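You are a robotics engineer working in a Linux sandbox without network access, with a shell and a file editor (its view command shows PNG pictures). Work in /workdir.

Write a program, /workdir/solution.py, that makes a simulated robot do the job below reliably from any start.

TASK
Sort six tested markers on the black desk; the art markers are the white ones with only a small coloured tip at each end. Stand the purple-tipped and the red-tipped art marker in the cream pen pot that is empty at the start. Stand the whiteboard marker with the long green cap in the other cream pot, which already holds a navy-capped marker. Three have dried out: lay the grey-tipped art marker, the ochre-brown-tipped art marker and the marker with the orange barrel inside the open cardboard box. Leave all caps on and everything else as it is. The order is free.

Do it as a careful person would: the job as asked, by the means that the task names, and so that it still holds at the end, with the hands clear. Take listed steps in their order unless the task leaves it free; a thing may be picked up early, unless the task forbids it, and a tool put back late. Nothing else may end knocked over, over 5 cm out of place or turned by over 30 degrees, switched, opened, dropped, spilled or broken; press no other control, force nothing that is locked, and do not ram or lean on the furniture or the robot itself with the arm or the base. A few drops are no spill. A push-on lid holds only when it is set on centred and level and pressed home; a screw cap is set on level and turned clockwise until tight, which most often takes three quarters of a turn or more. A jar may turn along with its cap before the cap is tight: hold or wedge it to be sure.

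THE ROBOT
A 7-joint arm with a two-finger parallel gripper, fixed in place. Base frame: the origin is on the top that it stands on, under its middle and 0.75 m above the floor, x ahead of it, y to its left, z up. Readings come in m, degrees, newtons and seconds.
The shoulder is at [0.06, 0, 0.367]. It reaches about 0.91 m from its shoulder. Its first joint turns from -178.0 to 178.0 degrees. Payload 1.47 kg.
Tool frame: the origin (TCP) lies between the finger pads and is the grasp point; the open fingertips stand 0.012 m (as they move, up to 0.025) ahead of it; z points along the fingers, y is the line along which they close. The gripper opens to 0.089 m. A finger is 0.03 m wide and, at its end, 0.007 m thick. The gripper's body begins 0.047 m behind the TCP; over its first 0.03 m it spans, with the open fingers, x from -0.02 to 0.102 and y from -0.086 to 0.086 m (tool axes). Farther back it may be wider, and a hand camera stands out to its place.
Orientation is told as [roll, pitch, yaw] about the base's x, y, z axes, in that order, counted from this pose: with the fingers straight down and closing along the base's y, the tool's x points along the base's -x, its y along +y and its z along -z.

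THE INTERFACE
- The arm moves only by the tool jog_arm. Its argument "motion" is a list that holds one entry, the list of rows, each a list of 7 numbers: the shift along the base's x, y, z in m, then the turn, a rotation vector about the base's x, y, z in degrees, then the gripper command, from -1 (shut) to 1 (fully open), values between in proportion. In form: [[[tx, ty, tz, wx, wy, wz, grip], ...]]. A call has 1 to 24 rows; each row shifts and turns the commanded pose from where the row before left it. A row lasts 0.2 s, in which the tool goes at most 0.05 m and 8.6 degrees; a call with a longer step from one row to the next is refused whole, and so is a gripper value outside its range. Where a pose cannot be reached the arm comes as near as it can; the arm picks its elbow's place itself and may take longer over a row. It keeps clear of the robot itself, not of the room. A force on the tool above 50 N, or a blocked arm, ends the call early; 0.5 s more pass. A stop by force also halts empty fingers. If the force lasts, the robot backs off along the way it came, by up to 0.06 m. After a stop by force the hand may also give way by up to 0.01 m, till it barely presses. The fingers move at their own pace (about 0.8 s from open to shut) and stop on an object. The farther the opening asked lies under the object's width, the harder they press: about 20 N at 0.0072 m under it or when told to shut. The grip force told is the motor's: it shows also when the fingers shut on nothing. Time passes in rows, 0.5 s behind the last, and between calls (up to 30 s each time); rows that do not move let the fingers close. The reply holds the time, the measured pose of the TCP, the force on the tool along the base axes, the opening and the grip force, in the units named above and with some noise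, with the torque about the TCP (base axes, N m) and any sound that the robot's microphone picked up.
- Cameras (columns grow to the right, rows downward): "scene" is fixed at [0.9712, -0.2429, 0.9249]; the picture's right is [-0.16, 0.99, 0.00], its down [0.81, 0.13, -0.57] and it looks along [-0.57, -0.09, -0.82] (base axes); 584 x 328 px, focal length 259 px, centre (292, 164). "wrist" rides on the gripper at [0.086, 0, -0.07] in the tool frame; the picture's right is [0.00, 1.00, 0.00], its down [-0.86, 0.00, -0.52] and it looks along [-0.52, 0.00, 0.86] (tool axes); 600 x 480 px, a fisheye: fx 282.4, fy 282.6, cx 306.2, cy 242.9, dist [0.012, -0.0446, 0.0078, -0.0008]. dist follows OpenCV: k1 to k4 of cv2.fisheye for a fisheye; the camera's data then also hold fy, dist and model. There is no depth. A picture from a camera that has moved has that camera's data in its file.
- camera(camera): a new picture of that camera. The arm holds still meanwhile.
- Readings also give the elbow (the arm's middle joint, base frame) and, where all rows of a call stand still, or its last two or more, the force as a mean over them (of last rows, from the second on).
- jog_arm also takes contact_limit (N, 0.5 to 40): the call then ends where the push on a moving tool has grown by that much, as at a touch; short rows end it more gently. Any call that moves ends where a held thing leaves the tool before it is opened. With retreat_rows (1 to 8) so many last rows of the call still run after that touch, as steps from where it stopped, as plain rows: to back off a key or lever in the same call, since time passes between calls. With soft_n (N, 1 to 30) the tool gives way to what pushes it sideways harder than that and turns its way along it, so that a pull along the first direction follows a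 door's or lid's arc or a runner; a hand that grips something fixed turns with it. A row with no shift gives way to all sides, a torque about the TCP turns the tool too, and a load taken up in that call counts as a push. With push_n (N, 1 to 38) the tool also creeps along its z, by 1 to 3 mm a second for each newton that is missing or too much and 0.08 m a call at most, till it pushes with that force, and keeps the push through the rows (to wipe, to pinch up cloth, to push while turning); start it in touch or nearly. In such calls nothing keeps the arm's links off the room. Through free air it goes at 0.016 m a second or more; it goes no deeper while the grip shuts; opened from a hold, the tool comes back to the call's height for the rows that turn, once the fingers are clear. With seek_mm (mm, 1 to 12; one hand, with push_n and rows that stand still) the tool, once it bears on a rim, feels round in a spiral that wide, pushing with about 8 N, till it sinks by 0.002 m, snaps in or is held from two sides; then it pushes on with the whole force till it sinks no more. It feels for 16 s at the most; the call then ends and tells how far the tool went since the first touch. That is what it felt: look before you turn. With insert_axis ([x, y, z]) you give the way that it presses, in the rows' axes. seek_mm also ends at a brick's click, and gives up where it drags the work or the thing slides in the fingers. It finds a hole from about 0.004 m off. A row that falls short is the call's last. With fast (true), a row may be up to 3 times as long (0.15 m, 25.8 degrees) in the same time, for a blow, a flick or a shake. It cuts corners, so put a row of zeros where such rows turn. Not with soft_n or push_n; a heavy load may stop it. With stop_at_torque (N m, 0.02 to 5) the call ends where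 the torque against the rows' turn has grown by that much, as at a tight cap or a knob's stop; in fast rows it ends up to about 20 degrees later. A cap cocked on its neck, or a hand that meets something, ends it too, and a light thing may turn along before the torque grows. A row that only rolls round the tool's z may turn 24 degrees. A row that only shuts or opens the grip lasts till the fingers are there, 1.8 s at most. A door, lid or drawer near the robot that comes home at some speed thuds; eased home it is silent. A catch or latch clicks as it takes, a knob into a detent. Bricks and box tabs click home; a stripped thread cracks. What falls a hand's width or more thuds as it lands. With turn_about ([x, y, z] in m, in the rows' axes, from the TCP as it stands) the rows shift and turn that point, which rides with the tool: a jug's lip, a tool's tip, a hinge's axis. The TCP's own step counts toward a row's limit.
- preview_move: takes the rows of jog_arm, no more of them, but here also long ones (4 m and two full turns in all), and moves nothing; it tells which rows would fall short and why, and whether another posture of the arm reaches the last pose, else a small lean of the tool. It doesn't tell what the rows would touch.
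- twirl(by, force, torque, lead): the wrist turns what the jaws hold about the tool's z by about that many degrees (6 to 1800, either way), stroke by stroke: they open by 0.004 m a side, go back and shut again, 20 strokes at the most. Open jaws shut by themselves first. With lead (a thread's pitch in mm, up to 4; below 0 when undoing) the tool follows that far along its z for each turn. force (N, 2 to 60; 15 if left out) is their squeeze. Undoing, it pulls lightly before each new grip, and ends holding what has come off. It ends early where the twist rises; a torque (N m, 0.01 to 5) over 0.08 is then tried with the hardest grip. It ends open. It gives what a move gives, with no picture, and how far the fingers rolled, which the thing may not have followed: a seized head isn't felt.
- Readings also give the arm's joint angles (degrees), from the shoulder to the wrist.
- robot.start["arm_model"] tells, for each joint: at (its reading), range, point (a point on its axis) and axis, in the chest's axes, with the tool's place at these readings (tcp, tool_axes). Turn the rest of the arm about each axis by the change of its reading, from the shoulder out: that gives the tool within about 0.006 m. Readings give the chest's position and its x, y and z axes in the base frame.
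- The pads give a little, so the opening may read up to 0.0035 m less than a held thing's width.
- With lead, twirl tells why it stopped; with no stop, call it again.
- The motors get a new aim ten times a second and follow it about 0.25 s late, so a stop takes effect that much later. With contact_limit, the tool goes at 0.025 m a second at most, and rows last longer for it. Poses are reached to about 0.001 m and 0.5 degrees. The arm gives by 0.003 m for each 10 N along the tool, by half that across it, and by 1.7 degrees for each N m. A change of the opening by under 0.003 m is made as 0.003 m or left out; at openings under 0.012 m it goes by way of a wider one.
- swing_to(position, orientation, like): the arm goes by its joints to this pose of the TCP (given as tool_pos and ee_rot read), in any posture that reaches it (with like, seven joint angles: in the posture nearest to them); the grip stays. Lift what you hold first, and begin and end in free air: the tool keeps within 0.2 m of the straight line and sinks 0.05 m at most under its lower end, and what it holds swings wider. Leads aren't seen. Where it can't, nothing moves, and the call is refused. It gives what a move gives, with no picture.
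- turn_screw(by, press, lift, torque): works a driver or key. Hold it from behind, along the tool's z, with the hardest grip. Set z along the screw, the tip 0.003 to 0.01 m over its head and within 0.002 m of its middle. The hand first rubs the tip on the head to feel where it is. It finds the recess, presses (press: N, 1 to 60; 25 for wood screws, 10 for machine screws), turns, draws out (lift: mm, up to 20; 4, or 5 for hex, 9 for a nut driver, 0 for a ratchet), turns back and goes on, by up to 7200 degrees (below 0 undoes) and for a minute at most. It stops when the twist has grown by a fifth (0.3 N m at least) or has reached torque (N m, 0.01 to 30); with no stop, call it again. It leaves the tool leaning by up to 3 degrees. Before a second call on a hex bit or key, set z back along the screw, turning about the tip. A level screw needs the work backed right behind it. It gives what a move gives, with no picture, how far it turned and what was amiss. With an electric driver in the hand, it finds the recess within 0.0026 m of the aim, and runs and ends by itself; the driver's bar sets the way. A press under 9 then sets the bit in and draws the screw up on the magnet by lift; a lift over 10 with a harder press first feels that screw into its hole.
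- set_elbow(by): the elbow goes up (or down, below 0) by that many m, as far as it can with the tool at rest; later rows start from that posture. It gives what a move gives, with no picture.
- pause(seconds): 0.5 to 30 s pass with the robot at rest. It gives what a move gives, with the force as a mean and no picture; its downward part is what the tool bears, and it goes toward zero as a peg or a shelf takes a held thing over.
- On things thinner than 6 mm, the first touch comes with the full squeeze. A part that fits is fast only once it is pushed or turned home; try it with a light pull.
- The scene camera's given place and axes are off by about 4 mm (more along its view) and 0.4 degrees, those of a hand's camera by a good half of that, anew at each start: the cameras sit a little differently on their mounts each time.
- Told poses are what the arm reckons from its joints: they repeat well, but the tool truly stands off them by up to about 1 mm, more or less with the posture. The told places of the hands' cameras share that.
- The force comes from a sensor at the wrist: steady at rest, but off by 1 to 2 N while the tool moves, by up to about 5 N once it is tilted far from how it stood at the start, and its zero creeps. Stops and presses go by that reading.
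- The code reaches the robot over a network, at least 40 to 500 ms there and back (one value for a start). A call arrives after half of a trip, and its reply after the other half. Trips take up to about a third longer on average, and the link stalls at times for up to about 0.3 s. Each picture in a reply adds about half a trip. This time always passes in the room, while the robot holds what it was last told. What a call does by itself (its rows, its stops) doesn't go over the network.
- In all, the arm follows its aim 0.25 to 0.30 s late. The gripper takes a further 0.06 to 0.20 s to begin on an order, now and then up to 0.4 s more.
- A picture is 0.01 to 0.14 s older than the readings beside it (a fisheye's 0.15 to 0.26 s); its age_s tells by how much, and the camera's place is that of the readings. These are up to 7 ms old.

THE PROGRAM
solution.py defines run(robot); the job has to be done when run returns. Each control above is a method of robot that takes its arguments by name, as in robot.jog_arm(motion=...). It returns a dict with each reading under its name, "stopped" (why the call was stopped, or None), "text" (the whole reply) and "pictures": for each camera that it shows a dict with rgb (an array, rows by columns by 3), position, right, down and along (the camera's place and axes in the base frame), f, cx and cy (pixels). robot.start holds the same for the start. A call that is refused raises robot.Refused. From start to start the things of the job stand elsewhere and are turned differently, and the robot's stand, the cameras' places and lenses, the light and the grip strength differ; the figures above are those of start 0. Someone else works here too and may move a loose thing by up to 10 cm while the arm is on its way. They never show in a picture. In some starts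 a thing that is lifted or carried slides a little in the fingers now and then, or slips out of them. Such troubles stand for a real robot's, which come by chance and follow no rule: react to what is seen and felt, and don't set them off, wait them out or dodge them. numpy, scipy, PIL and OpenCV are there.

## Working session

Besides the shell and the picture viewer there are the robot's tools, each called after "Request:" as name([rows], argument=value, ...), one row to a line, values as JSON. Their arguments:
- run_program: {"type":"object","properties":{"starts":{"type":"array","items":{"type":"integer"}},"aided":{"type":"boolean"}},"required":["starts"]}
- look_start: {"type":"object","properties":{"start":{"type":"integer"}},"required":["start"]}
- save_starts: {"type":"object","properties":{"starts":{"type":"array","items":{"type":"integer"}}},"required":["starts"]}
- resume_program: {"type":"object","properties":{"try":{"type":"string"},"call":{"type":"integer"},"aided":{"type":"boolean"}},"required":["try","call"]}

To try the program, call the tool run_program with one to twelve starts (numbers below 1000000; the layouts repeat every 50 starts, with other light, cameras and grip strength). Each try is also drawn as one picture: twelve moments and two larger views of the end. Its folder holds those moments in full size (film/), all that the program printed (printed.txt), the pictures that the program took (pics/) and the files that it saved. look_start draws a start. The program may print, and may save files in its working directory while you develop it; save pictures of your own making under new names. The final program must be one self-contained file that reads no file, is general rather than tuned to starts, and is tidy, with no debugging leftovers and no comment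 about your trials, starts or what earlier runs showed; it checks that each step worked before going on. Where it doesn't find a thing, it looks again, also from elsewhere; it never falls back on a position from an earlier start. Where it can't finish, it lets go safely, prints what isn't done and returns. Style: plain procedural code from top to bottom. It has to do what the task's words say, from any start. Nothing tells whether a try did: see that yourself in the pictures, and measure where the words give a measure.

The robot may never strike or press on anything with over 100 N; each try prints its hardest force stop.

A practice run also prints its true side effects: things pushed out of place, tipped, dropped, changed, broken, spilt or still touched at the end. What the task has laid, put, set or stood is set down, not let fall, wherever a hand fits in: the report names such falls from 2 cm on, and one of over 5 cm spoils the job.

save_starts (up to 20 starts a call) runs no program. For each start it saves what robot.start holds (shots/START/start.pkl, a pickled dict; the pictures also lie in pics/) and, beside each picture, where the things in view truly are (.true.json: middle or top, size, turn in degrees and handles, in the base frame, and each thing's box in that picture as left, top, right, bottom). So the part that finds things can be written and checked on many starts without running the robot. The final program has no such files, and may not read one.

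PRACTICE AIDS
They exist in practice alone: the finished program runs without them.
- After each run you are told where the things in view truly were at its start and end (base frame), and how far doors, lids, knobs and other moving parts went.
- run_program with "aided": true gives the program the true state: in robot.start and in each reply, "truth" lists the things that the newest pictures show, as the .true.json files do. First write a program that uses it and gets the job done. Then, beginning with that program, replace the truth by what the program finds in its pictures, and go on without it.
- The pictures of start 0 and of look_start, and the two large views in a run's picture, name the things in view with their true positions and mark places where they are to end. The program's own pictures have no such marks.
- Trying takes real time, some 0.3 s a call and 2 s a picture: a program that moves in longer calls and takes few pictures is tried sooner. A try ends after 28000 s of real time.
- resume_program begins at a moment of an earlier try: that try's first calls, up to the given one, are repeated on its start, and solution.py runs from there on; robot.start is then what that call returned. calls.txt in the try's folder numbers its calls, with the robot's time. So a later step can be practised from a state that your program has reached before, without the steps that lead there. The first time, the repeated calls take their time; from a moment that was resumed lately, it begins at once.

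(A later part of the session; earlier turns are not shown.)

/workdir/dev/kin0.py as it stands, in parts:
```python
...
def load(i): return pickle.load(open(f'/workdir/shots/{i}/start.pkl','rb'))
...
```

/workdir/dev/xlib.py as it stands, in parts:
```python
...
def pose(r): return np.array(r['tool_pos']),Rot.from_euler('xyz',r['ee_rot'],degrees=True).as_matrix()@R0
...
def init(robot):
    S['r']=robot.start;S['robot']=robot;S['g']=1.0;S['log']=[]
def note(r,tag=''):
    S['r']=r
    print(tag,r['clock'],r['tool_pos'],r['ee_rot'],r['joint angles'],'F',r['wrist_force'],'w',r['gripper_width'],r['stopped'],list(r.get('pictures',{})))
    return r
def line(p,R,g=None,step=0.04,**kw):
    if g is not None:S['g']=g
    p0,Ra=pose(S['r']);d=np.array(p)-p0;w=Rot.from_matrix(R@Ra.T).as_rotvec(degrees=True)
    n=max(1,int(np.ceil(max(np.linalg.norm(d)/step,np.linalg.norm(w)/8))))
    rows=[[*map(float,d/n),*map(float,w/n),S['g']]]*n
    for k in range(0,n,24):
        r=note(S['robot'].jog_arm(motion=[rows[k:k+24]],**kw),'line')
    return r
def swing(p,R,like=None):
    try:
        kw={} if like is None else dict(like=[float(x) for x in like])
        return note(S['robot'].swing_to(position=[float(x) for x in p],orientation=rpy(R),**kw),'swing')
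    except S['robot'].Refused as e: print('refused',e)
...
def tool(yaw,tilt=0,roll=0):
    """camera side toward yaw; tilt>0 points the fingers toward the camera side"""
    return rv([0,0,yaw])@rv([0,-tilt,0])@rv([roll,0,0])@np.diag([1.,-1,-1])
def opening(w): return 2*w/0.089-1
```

View /workdir/view/a.png

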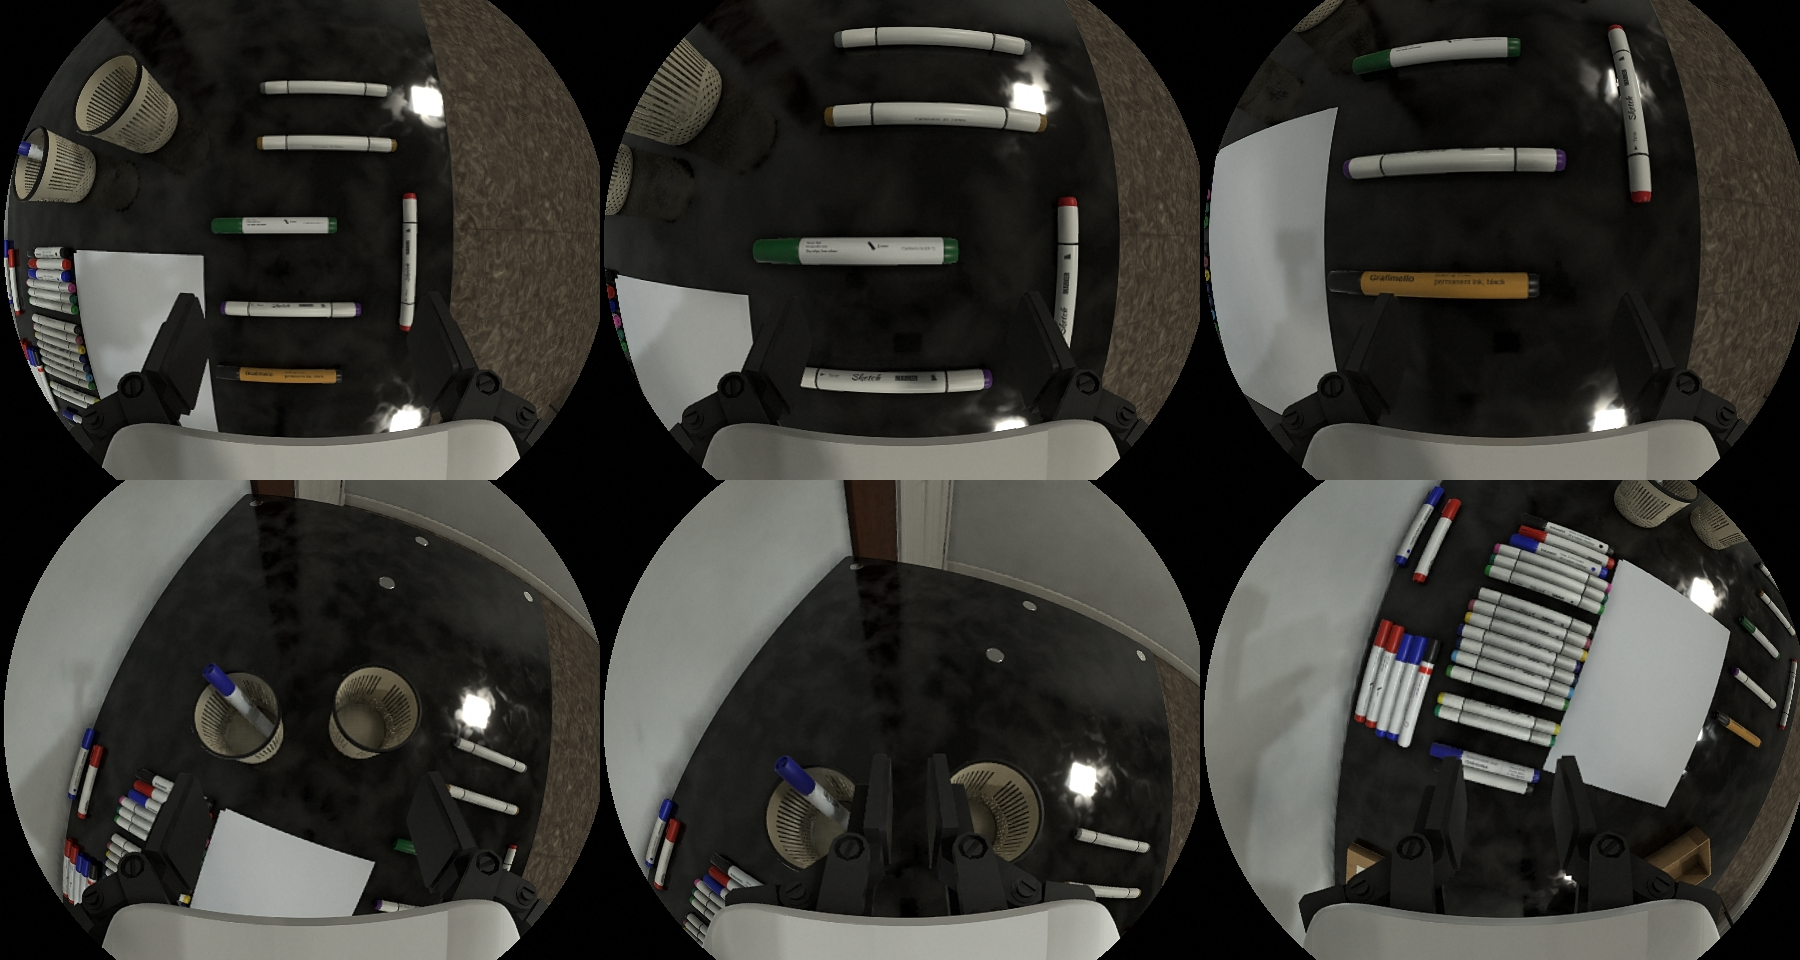

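View /workdir/view/b.png

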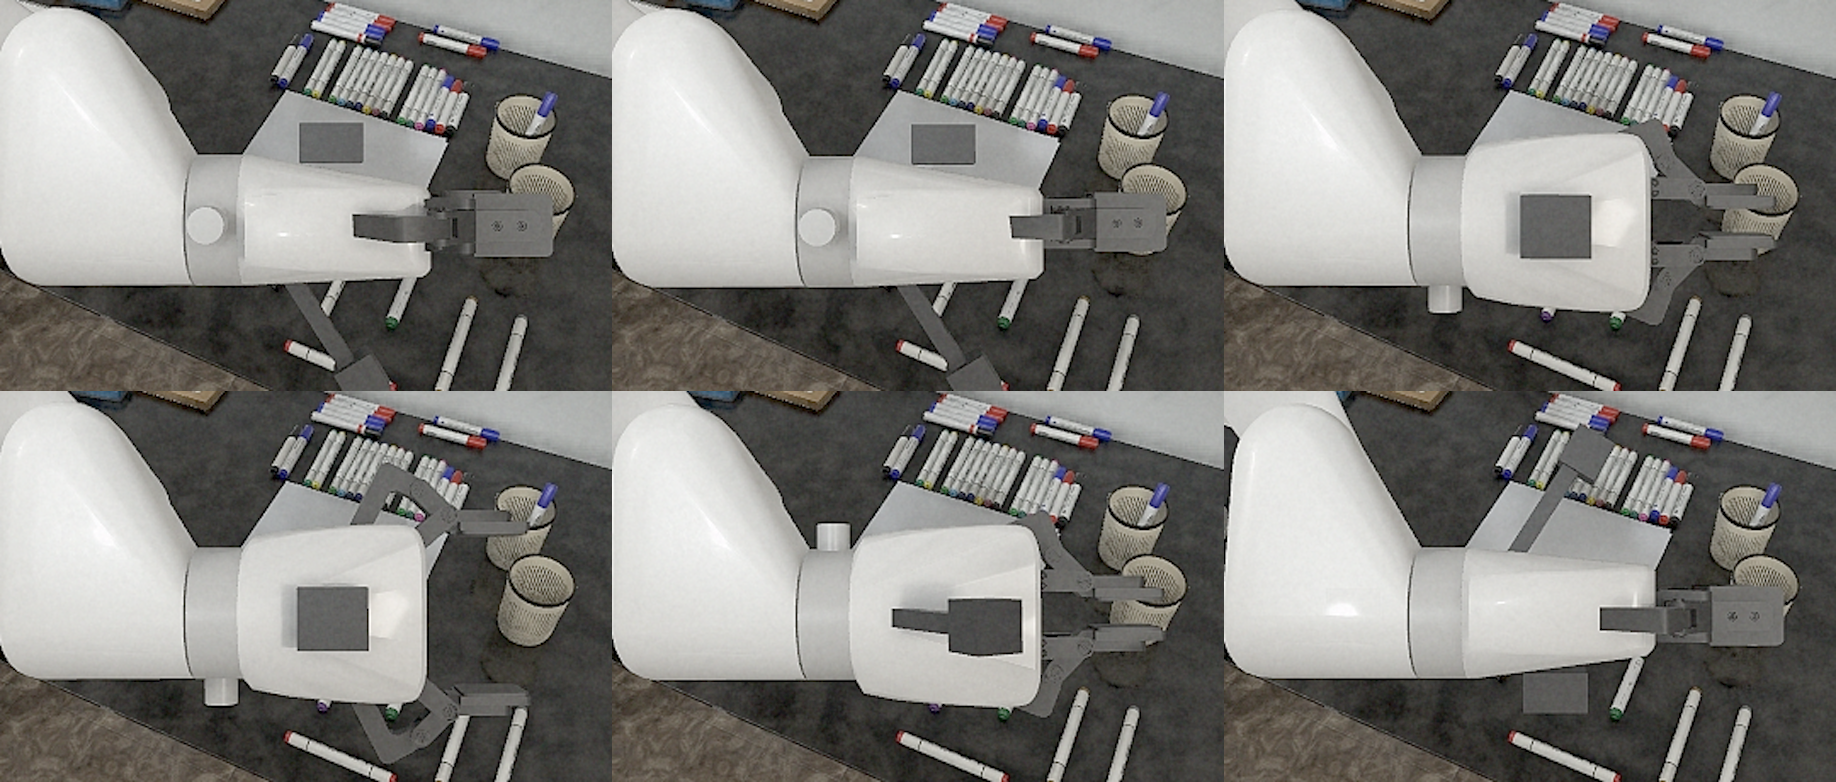

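```bash
cd /workdir; cat > dev/vlib.py <<'E'
import numpy as np,cv2
def project(c,P):
    d=np.asarray(P,float)-c['position'];x=d@c['right'];y=d@c['down'];z=d@c['along']
    if 'dist' in c:
        r=np.hypot(x,y)+1e-9;t=np.arctan2(r,z);k=c['dist'];t2=t*t
        s=t*(1+t2*(k[0]+t2*(k[1]+t2*(k[2]+t2*k[3]))))/r
        return np.stack([c['cx']+c['f']*x*s,c['cy']+c['fy']*y*s],-1)
    return np.stack([c['cx']+c['f']*x/z,c['cy']+c['f']*y/z],-1)
def ortho(c,o,ex,ey,w,h,res):
    u,v=np.meshgrid(np.arange(w)*res,np.arange(h)*res)
    P=np.asarray(o)+u[...,None]*np.asarray(ex)+v[...,None]*np.asarray(ey)
    uv=project(c,P).astype(np.float32)
    return cv2.remap(c['rgb'],uv[...,0],uv[...,1],cv2.INTER_CUBIC)
E
python3 - <<'E'
import sys;sys.path.insert(0,'/workdir/dev')
from vlib import *;from xlib import *
L=pickle.load(open('/workdir/runs/004_start2/log.pkl','rb'))
H={t:r for t,c,r in L if t.startswith('hand')}
out=[]
for t,ax in (('hand1',0),('hand5',0),('hand2',1),('hand3',1)):
    r=H[t];p,R=pose(r);c=r['pictures']['scene'];res=0.0004
    im=ortho(c,p+R[:,2]*-0.30+R[:,ax]*0.14,R[:,2],-R[:,ax],850,600,res)
    im=(255*(im/255.)**0.6).astype(np.uint8)[:,:,::-1].copy()
    for z in range(-28,4,2):
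        u=int((z/100+0.3)/res);cv2.line(im,(u,0),(u,600),(0,0,255) if z==0 else (0,200,200),1);cv2.putText(im,str(z),(u+2,12),0,0.45,(0,0,255),1)
    for x in range(-10,14,2):
        v=int((0.14-x/100)/res);cv2.line(im,(0,v),(850,v),(0,0,255) if x==0 else (0,200,200),1);cv2.putText(im,str(x),(2,v-2),0,0.45,(0,0,255),1)
    out.append(im)
cv2.imwrite('/workdir/view/a.png',np.vstack([np.hstack(out[:2]),np.hstack(out[2:])]))
print(L[0][2]['truth'] if 'truth' in L[0][2] else '')
E
```

```text
Traceback (most recent call last):
  File "<stdin>", line 7, in <module>
  File "/workdir/dev/xlib.py", line 4, in pose
    def pose(r): return np.array(r['tool_pos']),Rot.from_euler('xyz',r['ee_rot'],degrees=True).as_matrix()@R0
                                 ~^^^^^^^^^^^^
KeyError: 'tool_pos'
```

View /workdir/view/a.png

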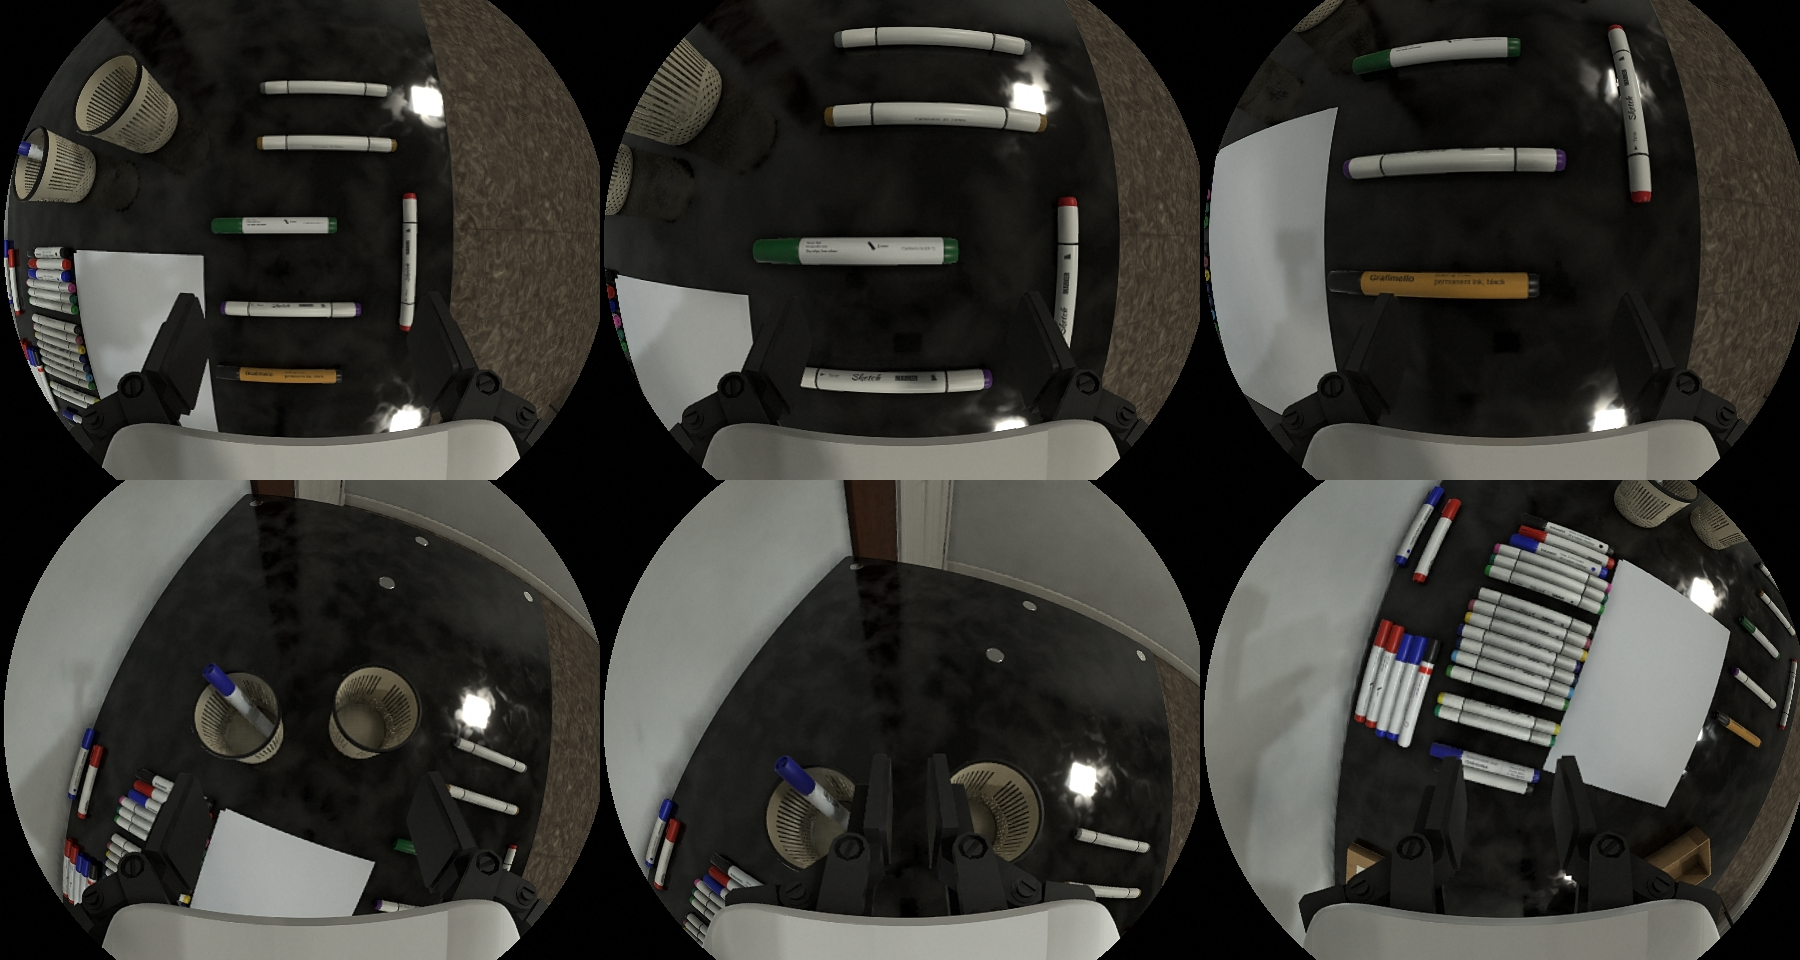

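```bash
cd /workdir; python3 - <<'E'
import sys;sys.path.insert(0,'/workdir/dev')
from vlib import *;from xlib import *
L=pickle.load(open('/workdir/runs/004_start2/log.pkl','rb'))
H={t:r for t,c,r in L if t.startswith('hand')}
print(list(H['hand1']))
P={'hand1':[-90.1, -39.0, 113.8],'hand5':[89.8, 39.1, -66.4],'hand2':[90.0, -50.9, -66.4],'hand3':[89.9, -50.9, -66.0]}
out=[]
for t,ax in (('hand1',0),('hand5',0),('hand2',1),('hand3',1)):
    r=H[t];p,R=pose(dict(tool_pos=[0.8217,-0.151,0.519],ee_rot=P[t]));c=r['pictures']['scene'];res=0.0004
    im=ortho(c,p+R[:,2]*-0.30+R[:,ax]*0.14,R[:,2],-R[:,ax],850,600,res)
    im=(255*(im/255.)**0.6).astype(np.uint8)[:,:,::-1].copy()
    for z in range(-28,4,2):
        u=int((z/100+0.3)/res);cv2.line(im,(u,0),(u,600),(0,0,255) if z==0 else (0,200,200),1);cv2.putText(im,str(z),(u+2,12),0,0.45,(0,0,255),1)
    for x in range(-10,14,2):
        v=int((0.14-x/100)/res);cv2.line(im,(0,v),(850,v),(0,0,255) if x==0 else (0,200,200),1);cv2.putText(im,str(x),(2,v-2),0,0.45,(0,0,255),1)
    out.append(im)
cv2.imwrite('/workdir/view/c.png',np.vstack([np.hstack(out[:2]),np.hstack(out[2:])]))
print(L[4][2].get('truth'))
E
```

```text
['stopped', 'text', 'taken', 'truth', 'pictures']
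[{'name': 'purple-tipped art marker', 'centre': [0.64, 0.07, 0.007], 'size': [0.015, 0.014, 0.134], 'yaw': 0.0, 'tilt': 90, 'foot_top_z': [0.0, 0.014]}, {'name': 'front pen pot', 'centre': [0.86, 0.247, 0.057], 'size': [0.091, 0.091, 0.113], 'yaw': 159.0, 'tilt': 0, 'foot_top_z': [0.0, 0.113]}, {'name': 'green-capped Fernsteep whiteboard marker', 'centre': [0.73, 0.082, 0.008], 'size': [0.016, 0.016, 0.122], 'yaw': 0.0, 'tilt': 90, 'foot_top_z': [0.0, 0.016]}, {'name': 'back pen pot', 'centre': [0.807, 0.378, 0.057], 'size': [0.091, 0.091, 0.113], 'yaw': 20.0, 'tilt': 0, 'foot_top_z': [0.0, 0.113]}, {'name': 'brown-tipped art marker', 'centre': [0.82, 0.03, 0.007], 'size': [0.015, 0.014, 0.134], 'yaw': 0.0, 'tilt': 90, 'foot_top_z': [0.0, 0.014]}, {'name': 'cardboard box', 'top': [0.283, 0.102, 0.003], 'size': [0.166, 0.096], 'yaw': 137.0}, {'name': 'orange permanent marker', 'centre': [0.56, 0.082, 0.008], 'size': [0.016, 0.016, 0.141], 'yaw': 0.0, 'tilt': 90, 'foot_top_z': [0.0, 0.016]}, {'name': 'grey-tipped art marker', 'centre': [0.89, 0.03, 0.007], 'size': [0.015, 0.014, 0.134], 'yaw': 0.0, 'tilt': 90, 'foot_top_z': [0.0, 0.014]}, {'name': 'red-tipped art marker', 'centre': [0.69, -0.06, 0.007], 'size': [0.015, 0.014, 0.134], 'yaw': 90.0, 'tilt': 90, 'foot_top_z': [0.0, 0.014]}, {'name': 'chisel end cap', 'centre': [0.64, 0.01, 0.007], 'size': [0.015, 0.014, 0.031], 'yaw': 180.0, 'tilt': 90, 'foot_top_z': [0.0, 0.014]}, {'name': 'marker cap', 'centre': [0.56, 0.143, 0.008], 'size': [0.016, 0.016, 0.03], 'yaw': 0.0, 'tilt': 90, 'foot_top_z': [0.0, 0.016]}, {'name': 'fine end cap', 'centre': [0.63, -0.06, 0.007], 'size': [0.015, 0.014, 0.031], 'yaw': 90.0, 'tilt': 90, 'foot_top_z': [0.0, 0.014]}, {'name': 'fine end cap', 'centre': [0.64, 0.13, 0.007], 'size': [0.015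, 0.014, 0.031], 'yaw': 0.0, 'tilt': 90, 'foot_top_z': [0.0, 0.014]}, {'name': 'marker cap', 'centre': [0.73, 0.136, 0.008], 'size': [0.016, 0.016, 0.034], 'yaw': 0.0, 'tilt': 90, 'foot_top_z': [0.0, 0.016]}, {'name': 'chisel end cap', 'centre': [0.75, -0.06, 0.007], 'size': [0.015, 0.014, 0.031], 'yaw': -90.0, 'tilt': 90, 'foot_top_z': [0.0, 0.014]}, {'name': 'spare paper sheet', 'centre': [0.55, 0.275, 0.0], 'corners': [[0.701, 0.378, 0.0], [0.404, 0.383, 0.0], [0.4, 0.173, 0.0], [0.697, 0.168, 0.0]], 'top_z': 0.0, 'own_corners': [[0.4, 0.173, 0.0], [0.697, 0.168, 0.0], [0.701, 0.378, 0.0], [0.404, 0.383, 0.0]], 'lies_open': 1.0}]
```

View /workdir/view/c.png

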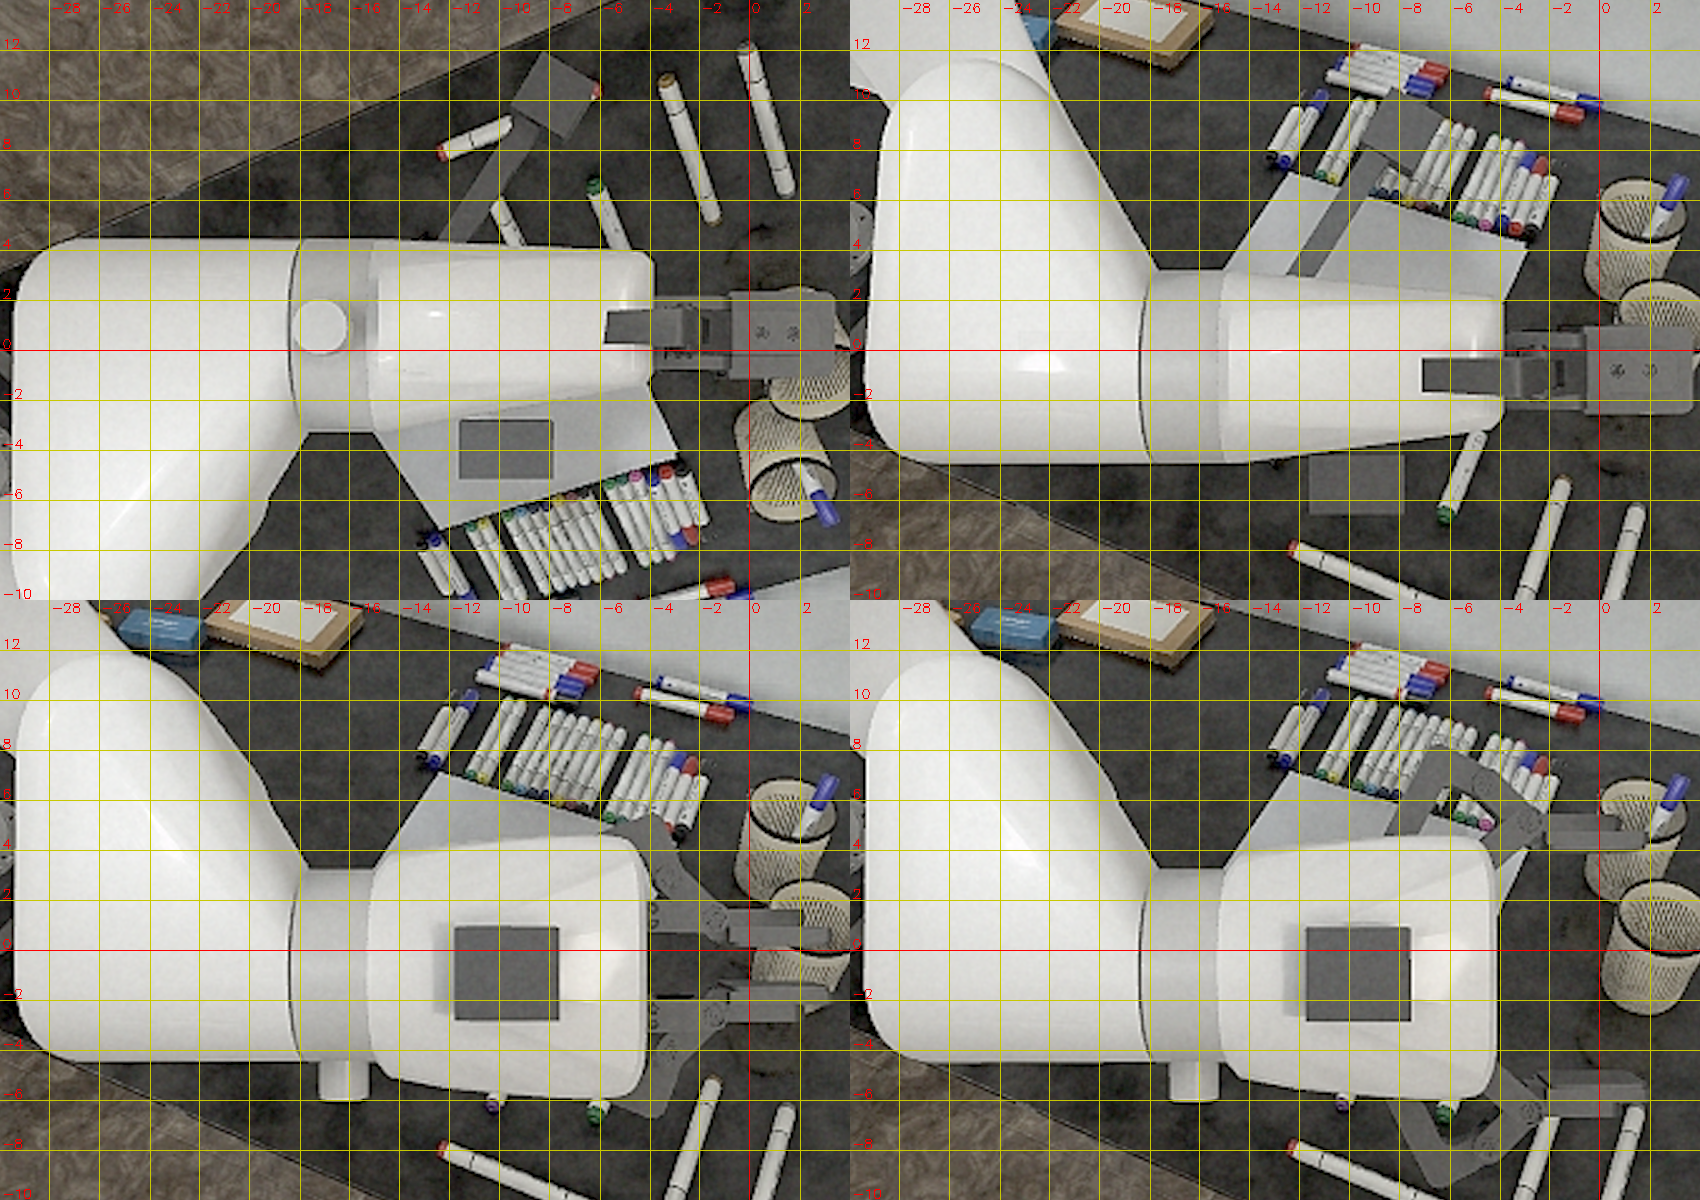

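View /workdir/runs/004_start2/film.png

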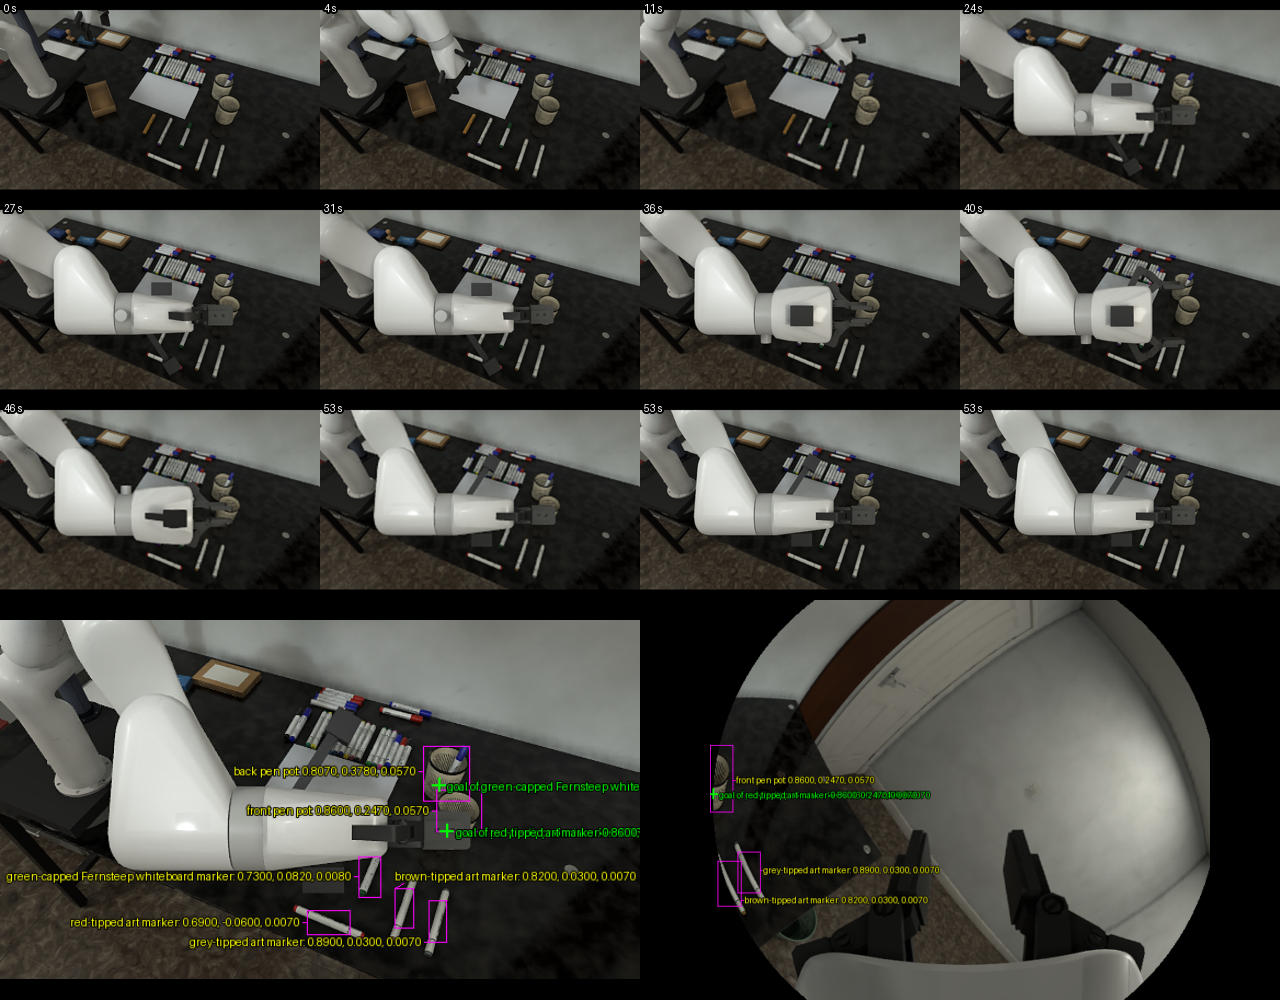

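```bash
cd /workdir; python3 - <<'E'
import sys;sys.path.insert(0,'/workdir/dev')
from vlib import *;from mont import load
out=[]
for i in (1,14,0,27,24,39):
    c=load(i)['pictures']['scene'];res=0.0025
    y0={0:0.5,27:1.1}.get(i,0.85)
    im=ortho(c,[-0.3,y0,0],[1,0,0],[0,-1,0],600,520,res)
    im=(255*(im/255.)**0.6).astype(np.uint8)[:,:,::-1].copy()
    for x in range(-3,13):
        u=int((x/10+0.3)/res);cv2.line(im,(u,0),(u,600),(0,0,255) if x==0 else (0,160,160),1);cv2.putText(im,str(x),(u+2,12),0,0.45,(0,0,255),1)
    for y in range(-9,12):
        v=int((y0-y/10)/res);cv2.line(im,(0,v),(850,v),(0,0,255) if y==0 else (0,160,160),1);cv2.putText(im,str(y),(2,v-2),0,0.45,(0,0,255),1)
    out.append(im)
cv2.imwrite('/workdir/view/c.png',np.vstack([np.hstack(out[:3]),np.hstack(out[3:])]))
E
```

```text
(no output)
```

View /workdir/view/c.png

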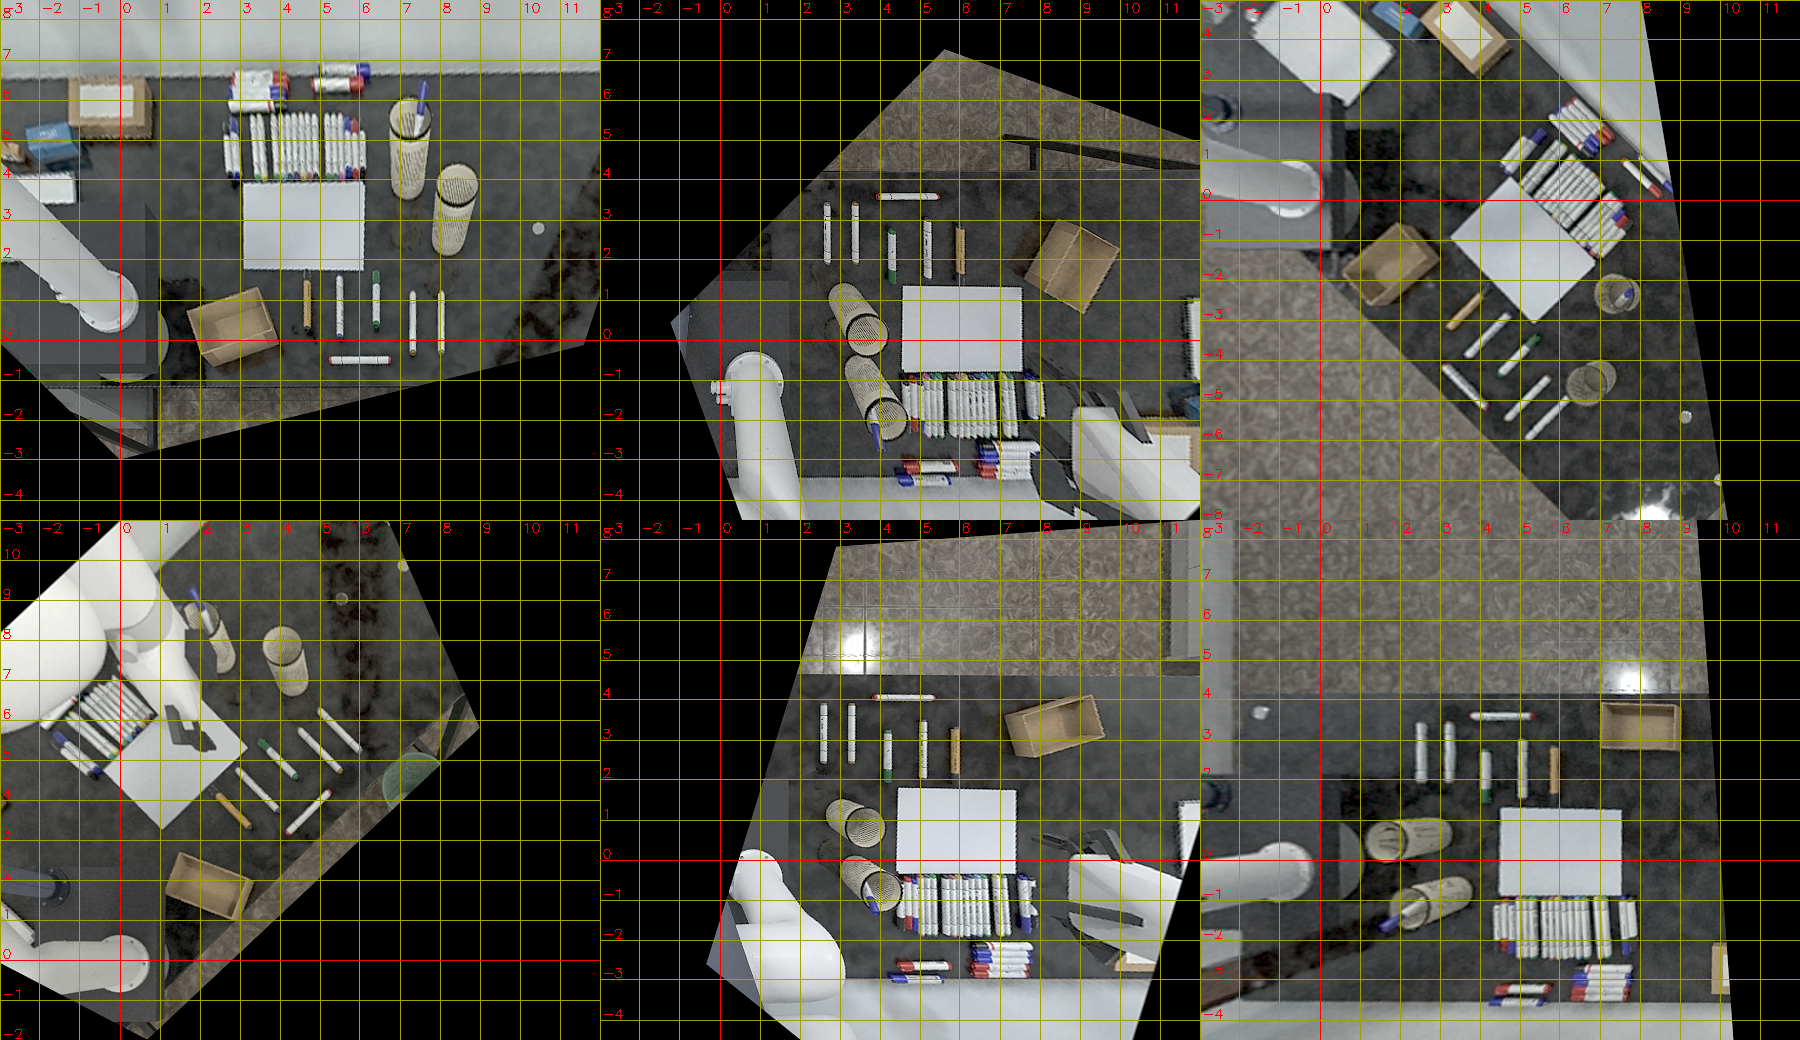

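```bash
cd /workdir; python3 - <<'E'
import sys;sys.path.insert(0,'/workdir/dev')
from vlib import *;from mont import load
out=[]
for i in (1,14,0,27,10,13):
    c=load(i)['pictures']['scene'];res=0.0015
    y0=0.35
    im=ortho(c,[-0.3,y0,0.1],[1,0,0],[0,-1,0],400,400,res)
    im=(255*np.clip(im/140.,0,1)**0.8).astype(np.uint8)[:,:,::-1].copy()
    for x in range(-3,13):
        u=int((x/10+0.3)/res);cv2.line(im,(u,0),(u,600),(0,0,255) if x==0 else (0,160,160),1);cv2.putText(im,str(x),(u+2,12),0,0.45,(0,0,255),1)
    for y in range(-9,12):
        v=int((y0-y/10)/res);cv2.line(im,(0,v),(850,v),(0,0,255) if y==0 else (0,160,160),1);cv2.putText(im,str(y),(2,v-2),0,0.45,(0,0,255),1)
    out.append(im)
cv2.imwrite('/workdir/view/c.png',np.vstack([np.hstack(out[:3]),np.hstack(out[3:])]))
E
cat > dev/x2.py <<'E'
def run(robot):
    init(robot)
    swing([0.55,0.05,0.3],tool(0,20),[0,0,0,90,0,70,0])
    line([0.7,-0.08,0.1],tool(0,45),g=-1)
    for tilt in (30,45,55):
        for z in (0.03,):
            line([0.8,-0.08,0.1],tool(0,tilt))
            line([0.82,-0.08,z],tool(0,tilt))
            rows=[[0.004,0,0,0,0,0,-1]]*24
            print(robot.preview_move(motion=[rows])['text'])
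            r=note(robot.jog_arm(motion=[rows]),'far');print(r['text'])
            r=note(robot.pause(seconds=1),'pause')
    # touch heights
    for tilt,roll,w in ((0,0,0.0),(0,0,0.03),(30,0,0.03),(45,0,0.03),(-30,0,0.03),(0,20,0.0),(0,20,0.03)):
        line([0.5,-0.05,0.06],tool(0,tilt,roll),g=opening(w))
        line([0.5,-0.05,0.036],tool(0,tilt,roll))
        r=line([0.5,-0.05,0.01],tool(0,tilt,roll),step=0.002,contact_limit=3);print('TOUCH',tilt,roll,w)
        r=note(robot.pause(seconds=0.5),'pause')
    print(r['text'])
E
cat dev/xlib.py dev/x2.py > solution.py
```

```text
(no output)
```

View /workdir/view/c.png

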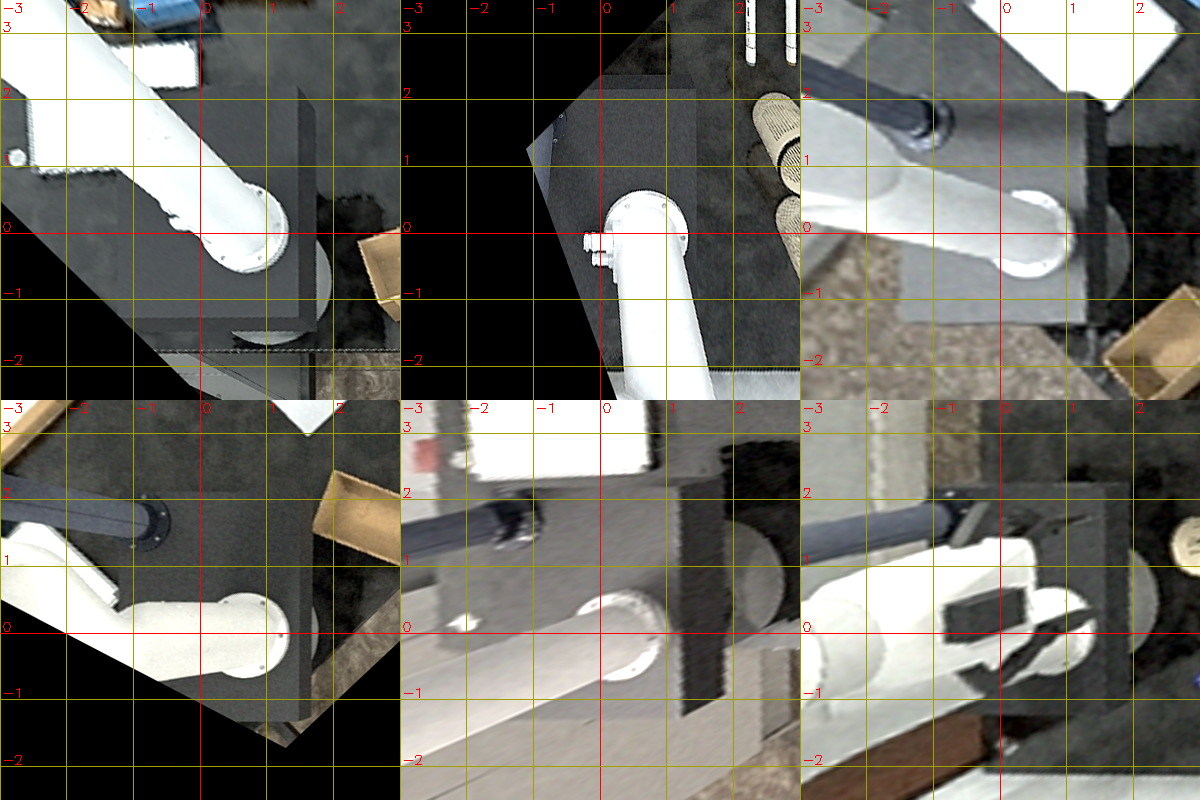

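Request:
run_program(starts=[2], aided=true)

```text
start 2: the program ran to its end; ended at 71 s after 45 calls; force stops 0; side effects: none; picture: runs/005_start2/film.png
truly, at the start (base frame, m): purple-tipped art marker middle [0.64, 0.07, 0.007], turned 0.0 degrees; front pen pot middle [0.86, 0.247, 0.057], turned 159.0 degrees; green-capped Fernsteep whiteboard marker middle [0.73, 0.082, 0.008], turned 0.0 degrees; back pen pot middle [0.807, 0.378, 0.057], turned 20.0 degrees; brown-tipped art marker middle [0.82, 0.03, 0.007], turned 0.0 degrees; cardboard box top [0.283, 0.102, 0.003], turned 137.0 degrees; orange permanent marker middle [0.56, 0.082, 0.008], turned 0.0 degrees; grey-tipped art marker middle [0.89, 0.03, 0.007], turned 0.0 degrees; red-tipped art marker middle [0.69, -0.06, 0.007], turned 90.0 degrees; cardboard box middle [0.283, 0.102, 0.023], turned 137.0 degrees
truly, at the end (base frame, m): purple-tipped art marker middle [0.64, 0.07, 0.007], turned 0.0 degrees; front pen pot middle [0.86, 0.247, 0.057], turned 159.0 degrees; green-capped Fernsteep whiteboard marker middle [0.73, 0.082, 0.008], turned 0.0 degrees; back pen pot middle [0.807, 0.378, 0.057], turned 20.0 degrees; brown-tipped art marker middle [0.82, 0.03, 0.007], turned 0.0 degrees; orange permanent marker middle [0.56, 0.082, 0.008], turned 0.0 degrees; grey-tipped art marker middle [0.89, 0.03, 0.007], turned 0.0 degrees; red-tipped art marker middle [0.689, -0.06, 0.007], turned 90.0 degrees; fine end cap middle [0.629, -0.06, 0.007], turned 90.0 degrees; chisel end cap middle [0.64, 0.01, 0.007], turned 180.0 degrees; marker cap middle [0.56, 0.143, 0.008], turned 0.0 degrees; fine end cap middle [0.64, 0.13, 0.007], turned 0.0 degrees;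 chisel end cap middle [0.749, -0.06, 0.007], turned -90.0 degrees; cardboard box middle [0.283, 0.102, 0.023], turned 137.0 degrees; marker cap middle [0.73, 0.136, 0.008], turned 0.0 degrees; chisel end cap middle [0.82, -0.03, 0.007], turned 180.0 degrees
0.0509, 0.0609] [-0.1, -29.7, -179.7] [0.6, 42.9, -6.6, 101.9, 1.9, 65.1, -7.0] F [-0.3, 0.0, -0.1] w 0.0299 None []
line 57.2 [0.5, -0.05, 0.0358] [-0.1, -30.1, 179.9] [0.3, 46.5, -6.3, 100.6, 2.4, 63.2, -6.7] F [0.1, -0.3, 0.2] w 0.0299 None []
line 58.8 [0.4996, -0.0497, 0.0292] [-0.1, -30.2, 179.9] [0.3, 47.4, -6.2, 100.3, 2.4, 62.6, -6.7] F [-0.3, 0.0, 0.0] w 0.0299 stopped in row 5: the force on the tool changed by as much as was asked; the commanded pose now lies on the row's line, as far along as the tool got []
TOUCH -30 0 0.03
pause 59.9 [0.4994, -0.0497, 0.0292] [-0.1, -30.2, 179.9] [0.3, 47.4, -6.2, 100.3, 2.4, 62.6, -6.7] F [-0.3, 0.2, 0.0] w 0.0299 None []
line 61.6 [0.5003, -0.0507, 0.0602] [-20.0, 0.4, -179.8] [-23.2, 29.9, 10.6, 128.3, 29.3, 30.1, -40.4] F [0.3, -0.1, 0.0] w 0.0 None []
line 62.5 [0.4993, -0.0498, 0.0353] [-19.9, -0.2, 179.6] [-23.0, 34.1, 10.8, 127.1, 29.8, 27.4, -40.9] F [0.3, 0.1, 0.4] w 0.0 None []
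line 64.7 [0.5008, -0.0497, 0.0243] [-19.8, -0.2, 179.6] [-23.1, 36.1, 11.0, 126.3, 30.0, 26.1, -41.4] F [-0.6, 0.5, 0.8] w 0.0 stopped in row 8: the force on the tool changed by as much as was asked; the commanded pose now lies on the row's line, as far along as the tool got []
TOUCH 0 20 0.0
pause 65.7 [0.5008, -0.0497, 0.0243] [-19.8, -0.2, 179.6] [-23.1, 36.1, 11.0, 126.3, 30.0, 26.1, -41.4] F [-0.6, 0.5, 0.5] w 0.0 None []
line 67.1 [0.4997, -0.0494, 0.0602] [-20.0, 0.3, -179.6] [-23.2, 29.9, 10.8, 128.4, 29.1, 30.1, -40.3] F [0.0, 0.4, -0.1] w 0.0299 None []
line 67.9 [0.5001, -0.0514, 0.0356] [-20.3, -0.4, 179.8] [-23.4, 34.4, 10.8, 126.5, 29.6, 28.2, -41.1] F [-0.2, 0.0, -0.4] w 0.0299 None []
line 69.5 [0.5001, -0.0508, 0.0305] [-20.2, -0.3, 179.8] [-23.4, 35.2, 11.0, 126.3, 29.8, 27.5, -41.4] F [0.1, 0.0, 0.4] w 0.0299 stopped in row 5: the force on the tool changed by as much as was asked; the commanded pose now lies on the row's line, as far along as the tool got []
TOUCH 0 20 0.03
pause 70.5 [0.5001, -0.0509, 0.0305] [-20.3, -0.3, 179.9] [-23.4, 35.2, 11.0, 126.3, 29.8, 27.5, -41.5] F [0.3, 0.0, 0.3] w 0.0299 None []
clock: 70.5
tool_pos: [0.5001, -0.0509, 0.0305]
ee_rot: [-20.3, -0.3, 179.9]
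wrist_force: [0.3, 0.0, 0.3]
mean force: [0.33, 0.04, 0.3]
wrist_torque: [0.01, -0.01, 0.0]
gripper_width: 0.0299
finger_force: 0.0
joint angles: [-23.4, 35.2, 11.0, 126.3, 29.8, 27.5, -41.5]
elbow: [0.258, -0.075, 0.5772]
chest position: [0.0, -0.0001, 0.367]
chest axes: [[1.0, 0.0, 0.0], [0.0, 1.0, 0.0], [0.0, 0.0, 1.0]]
```

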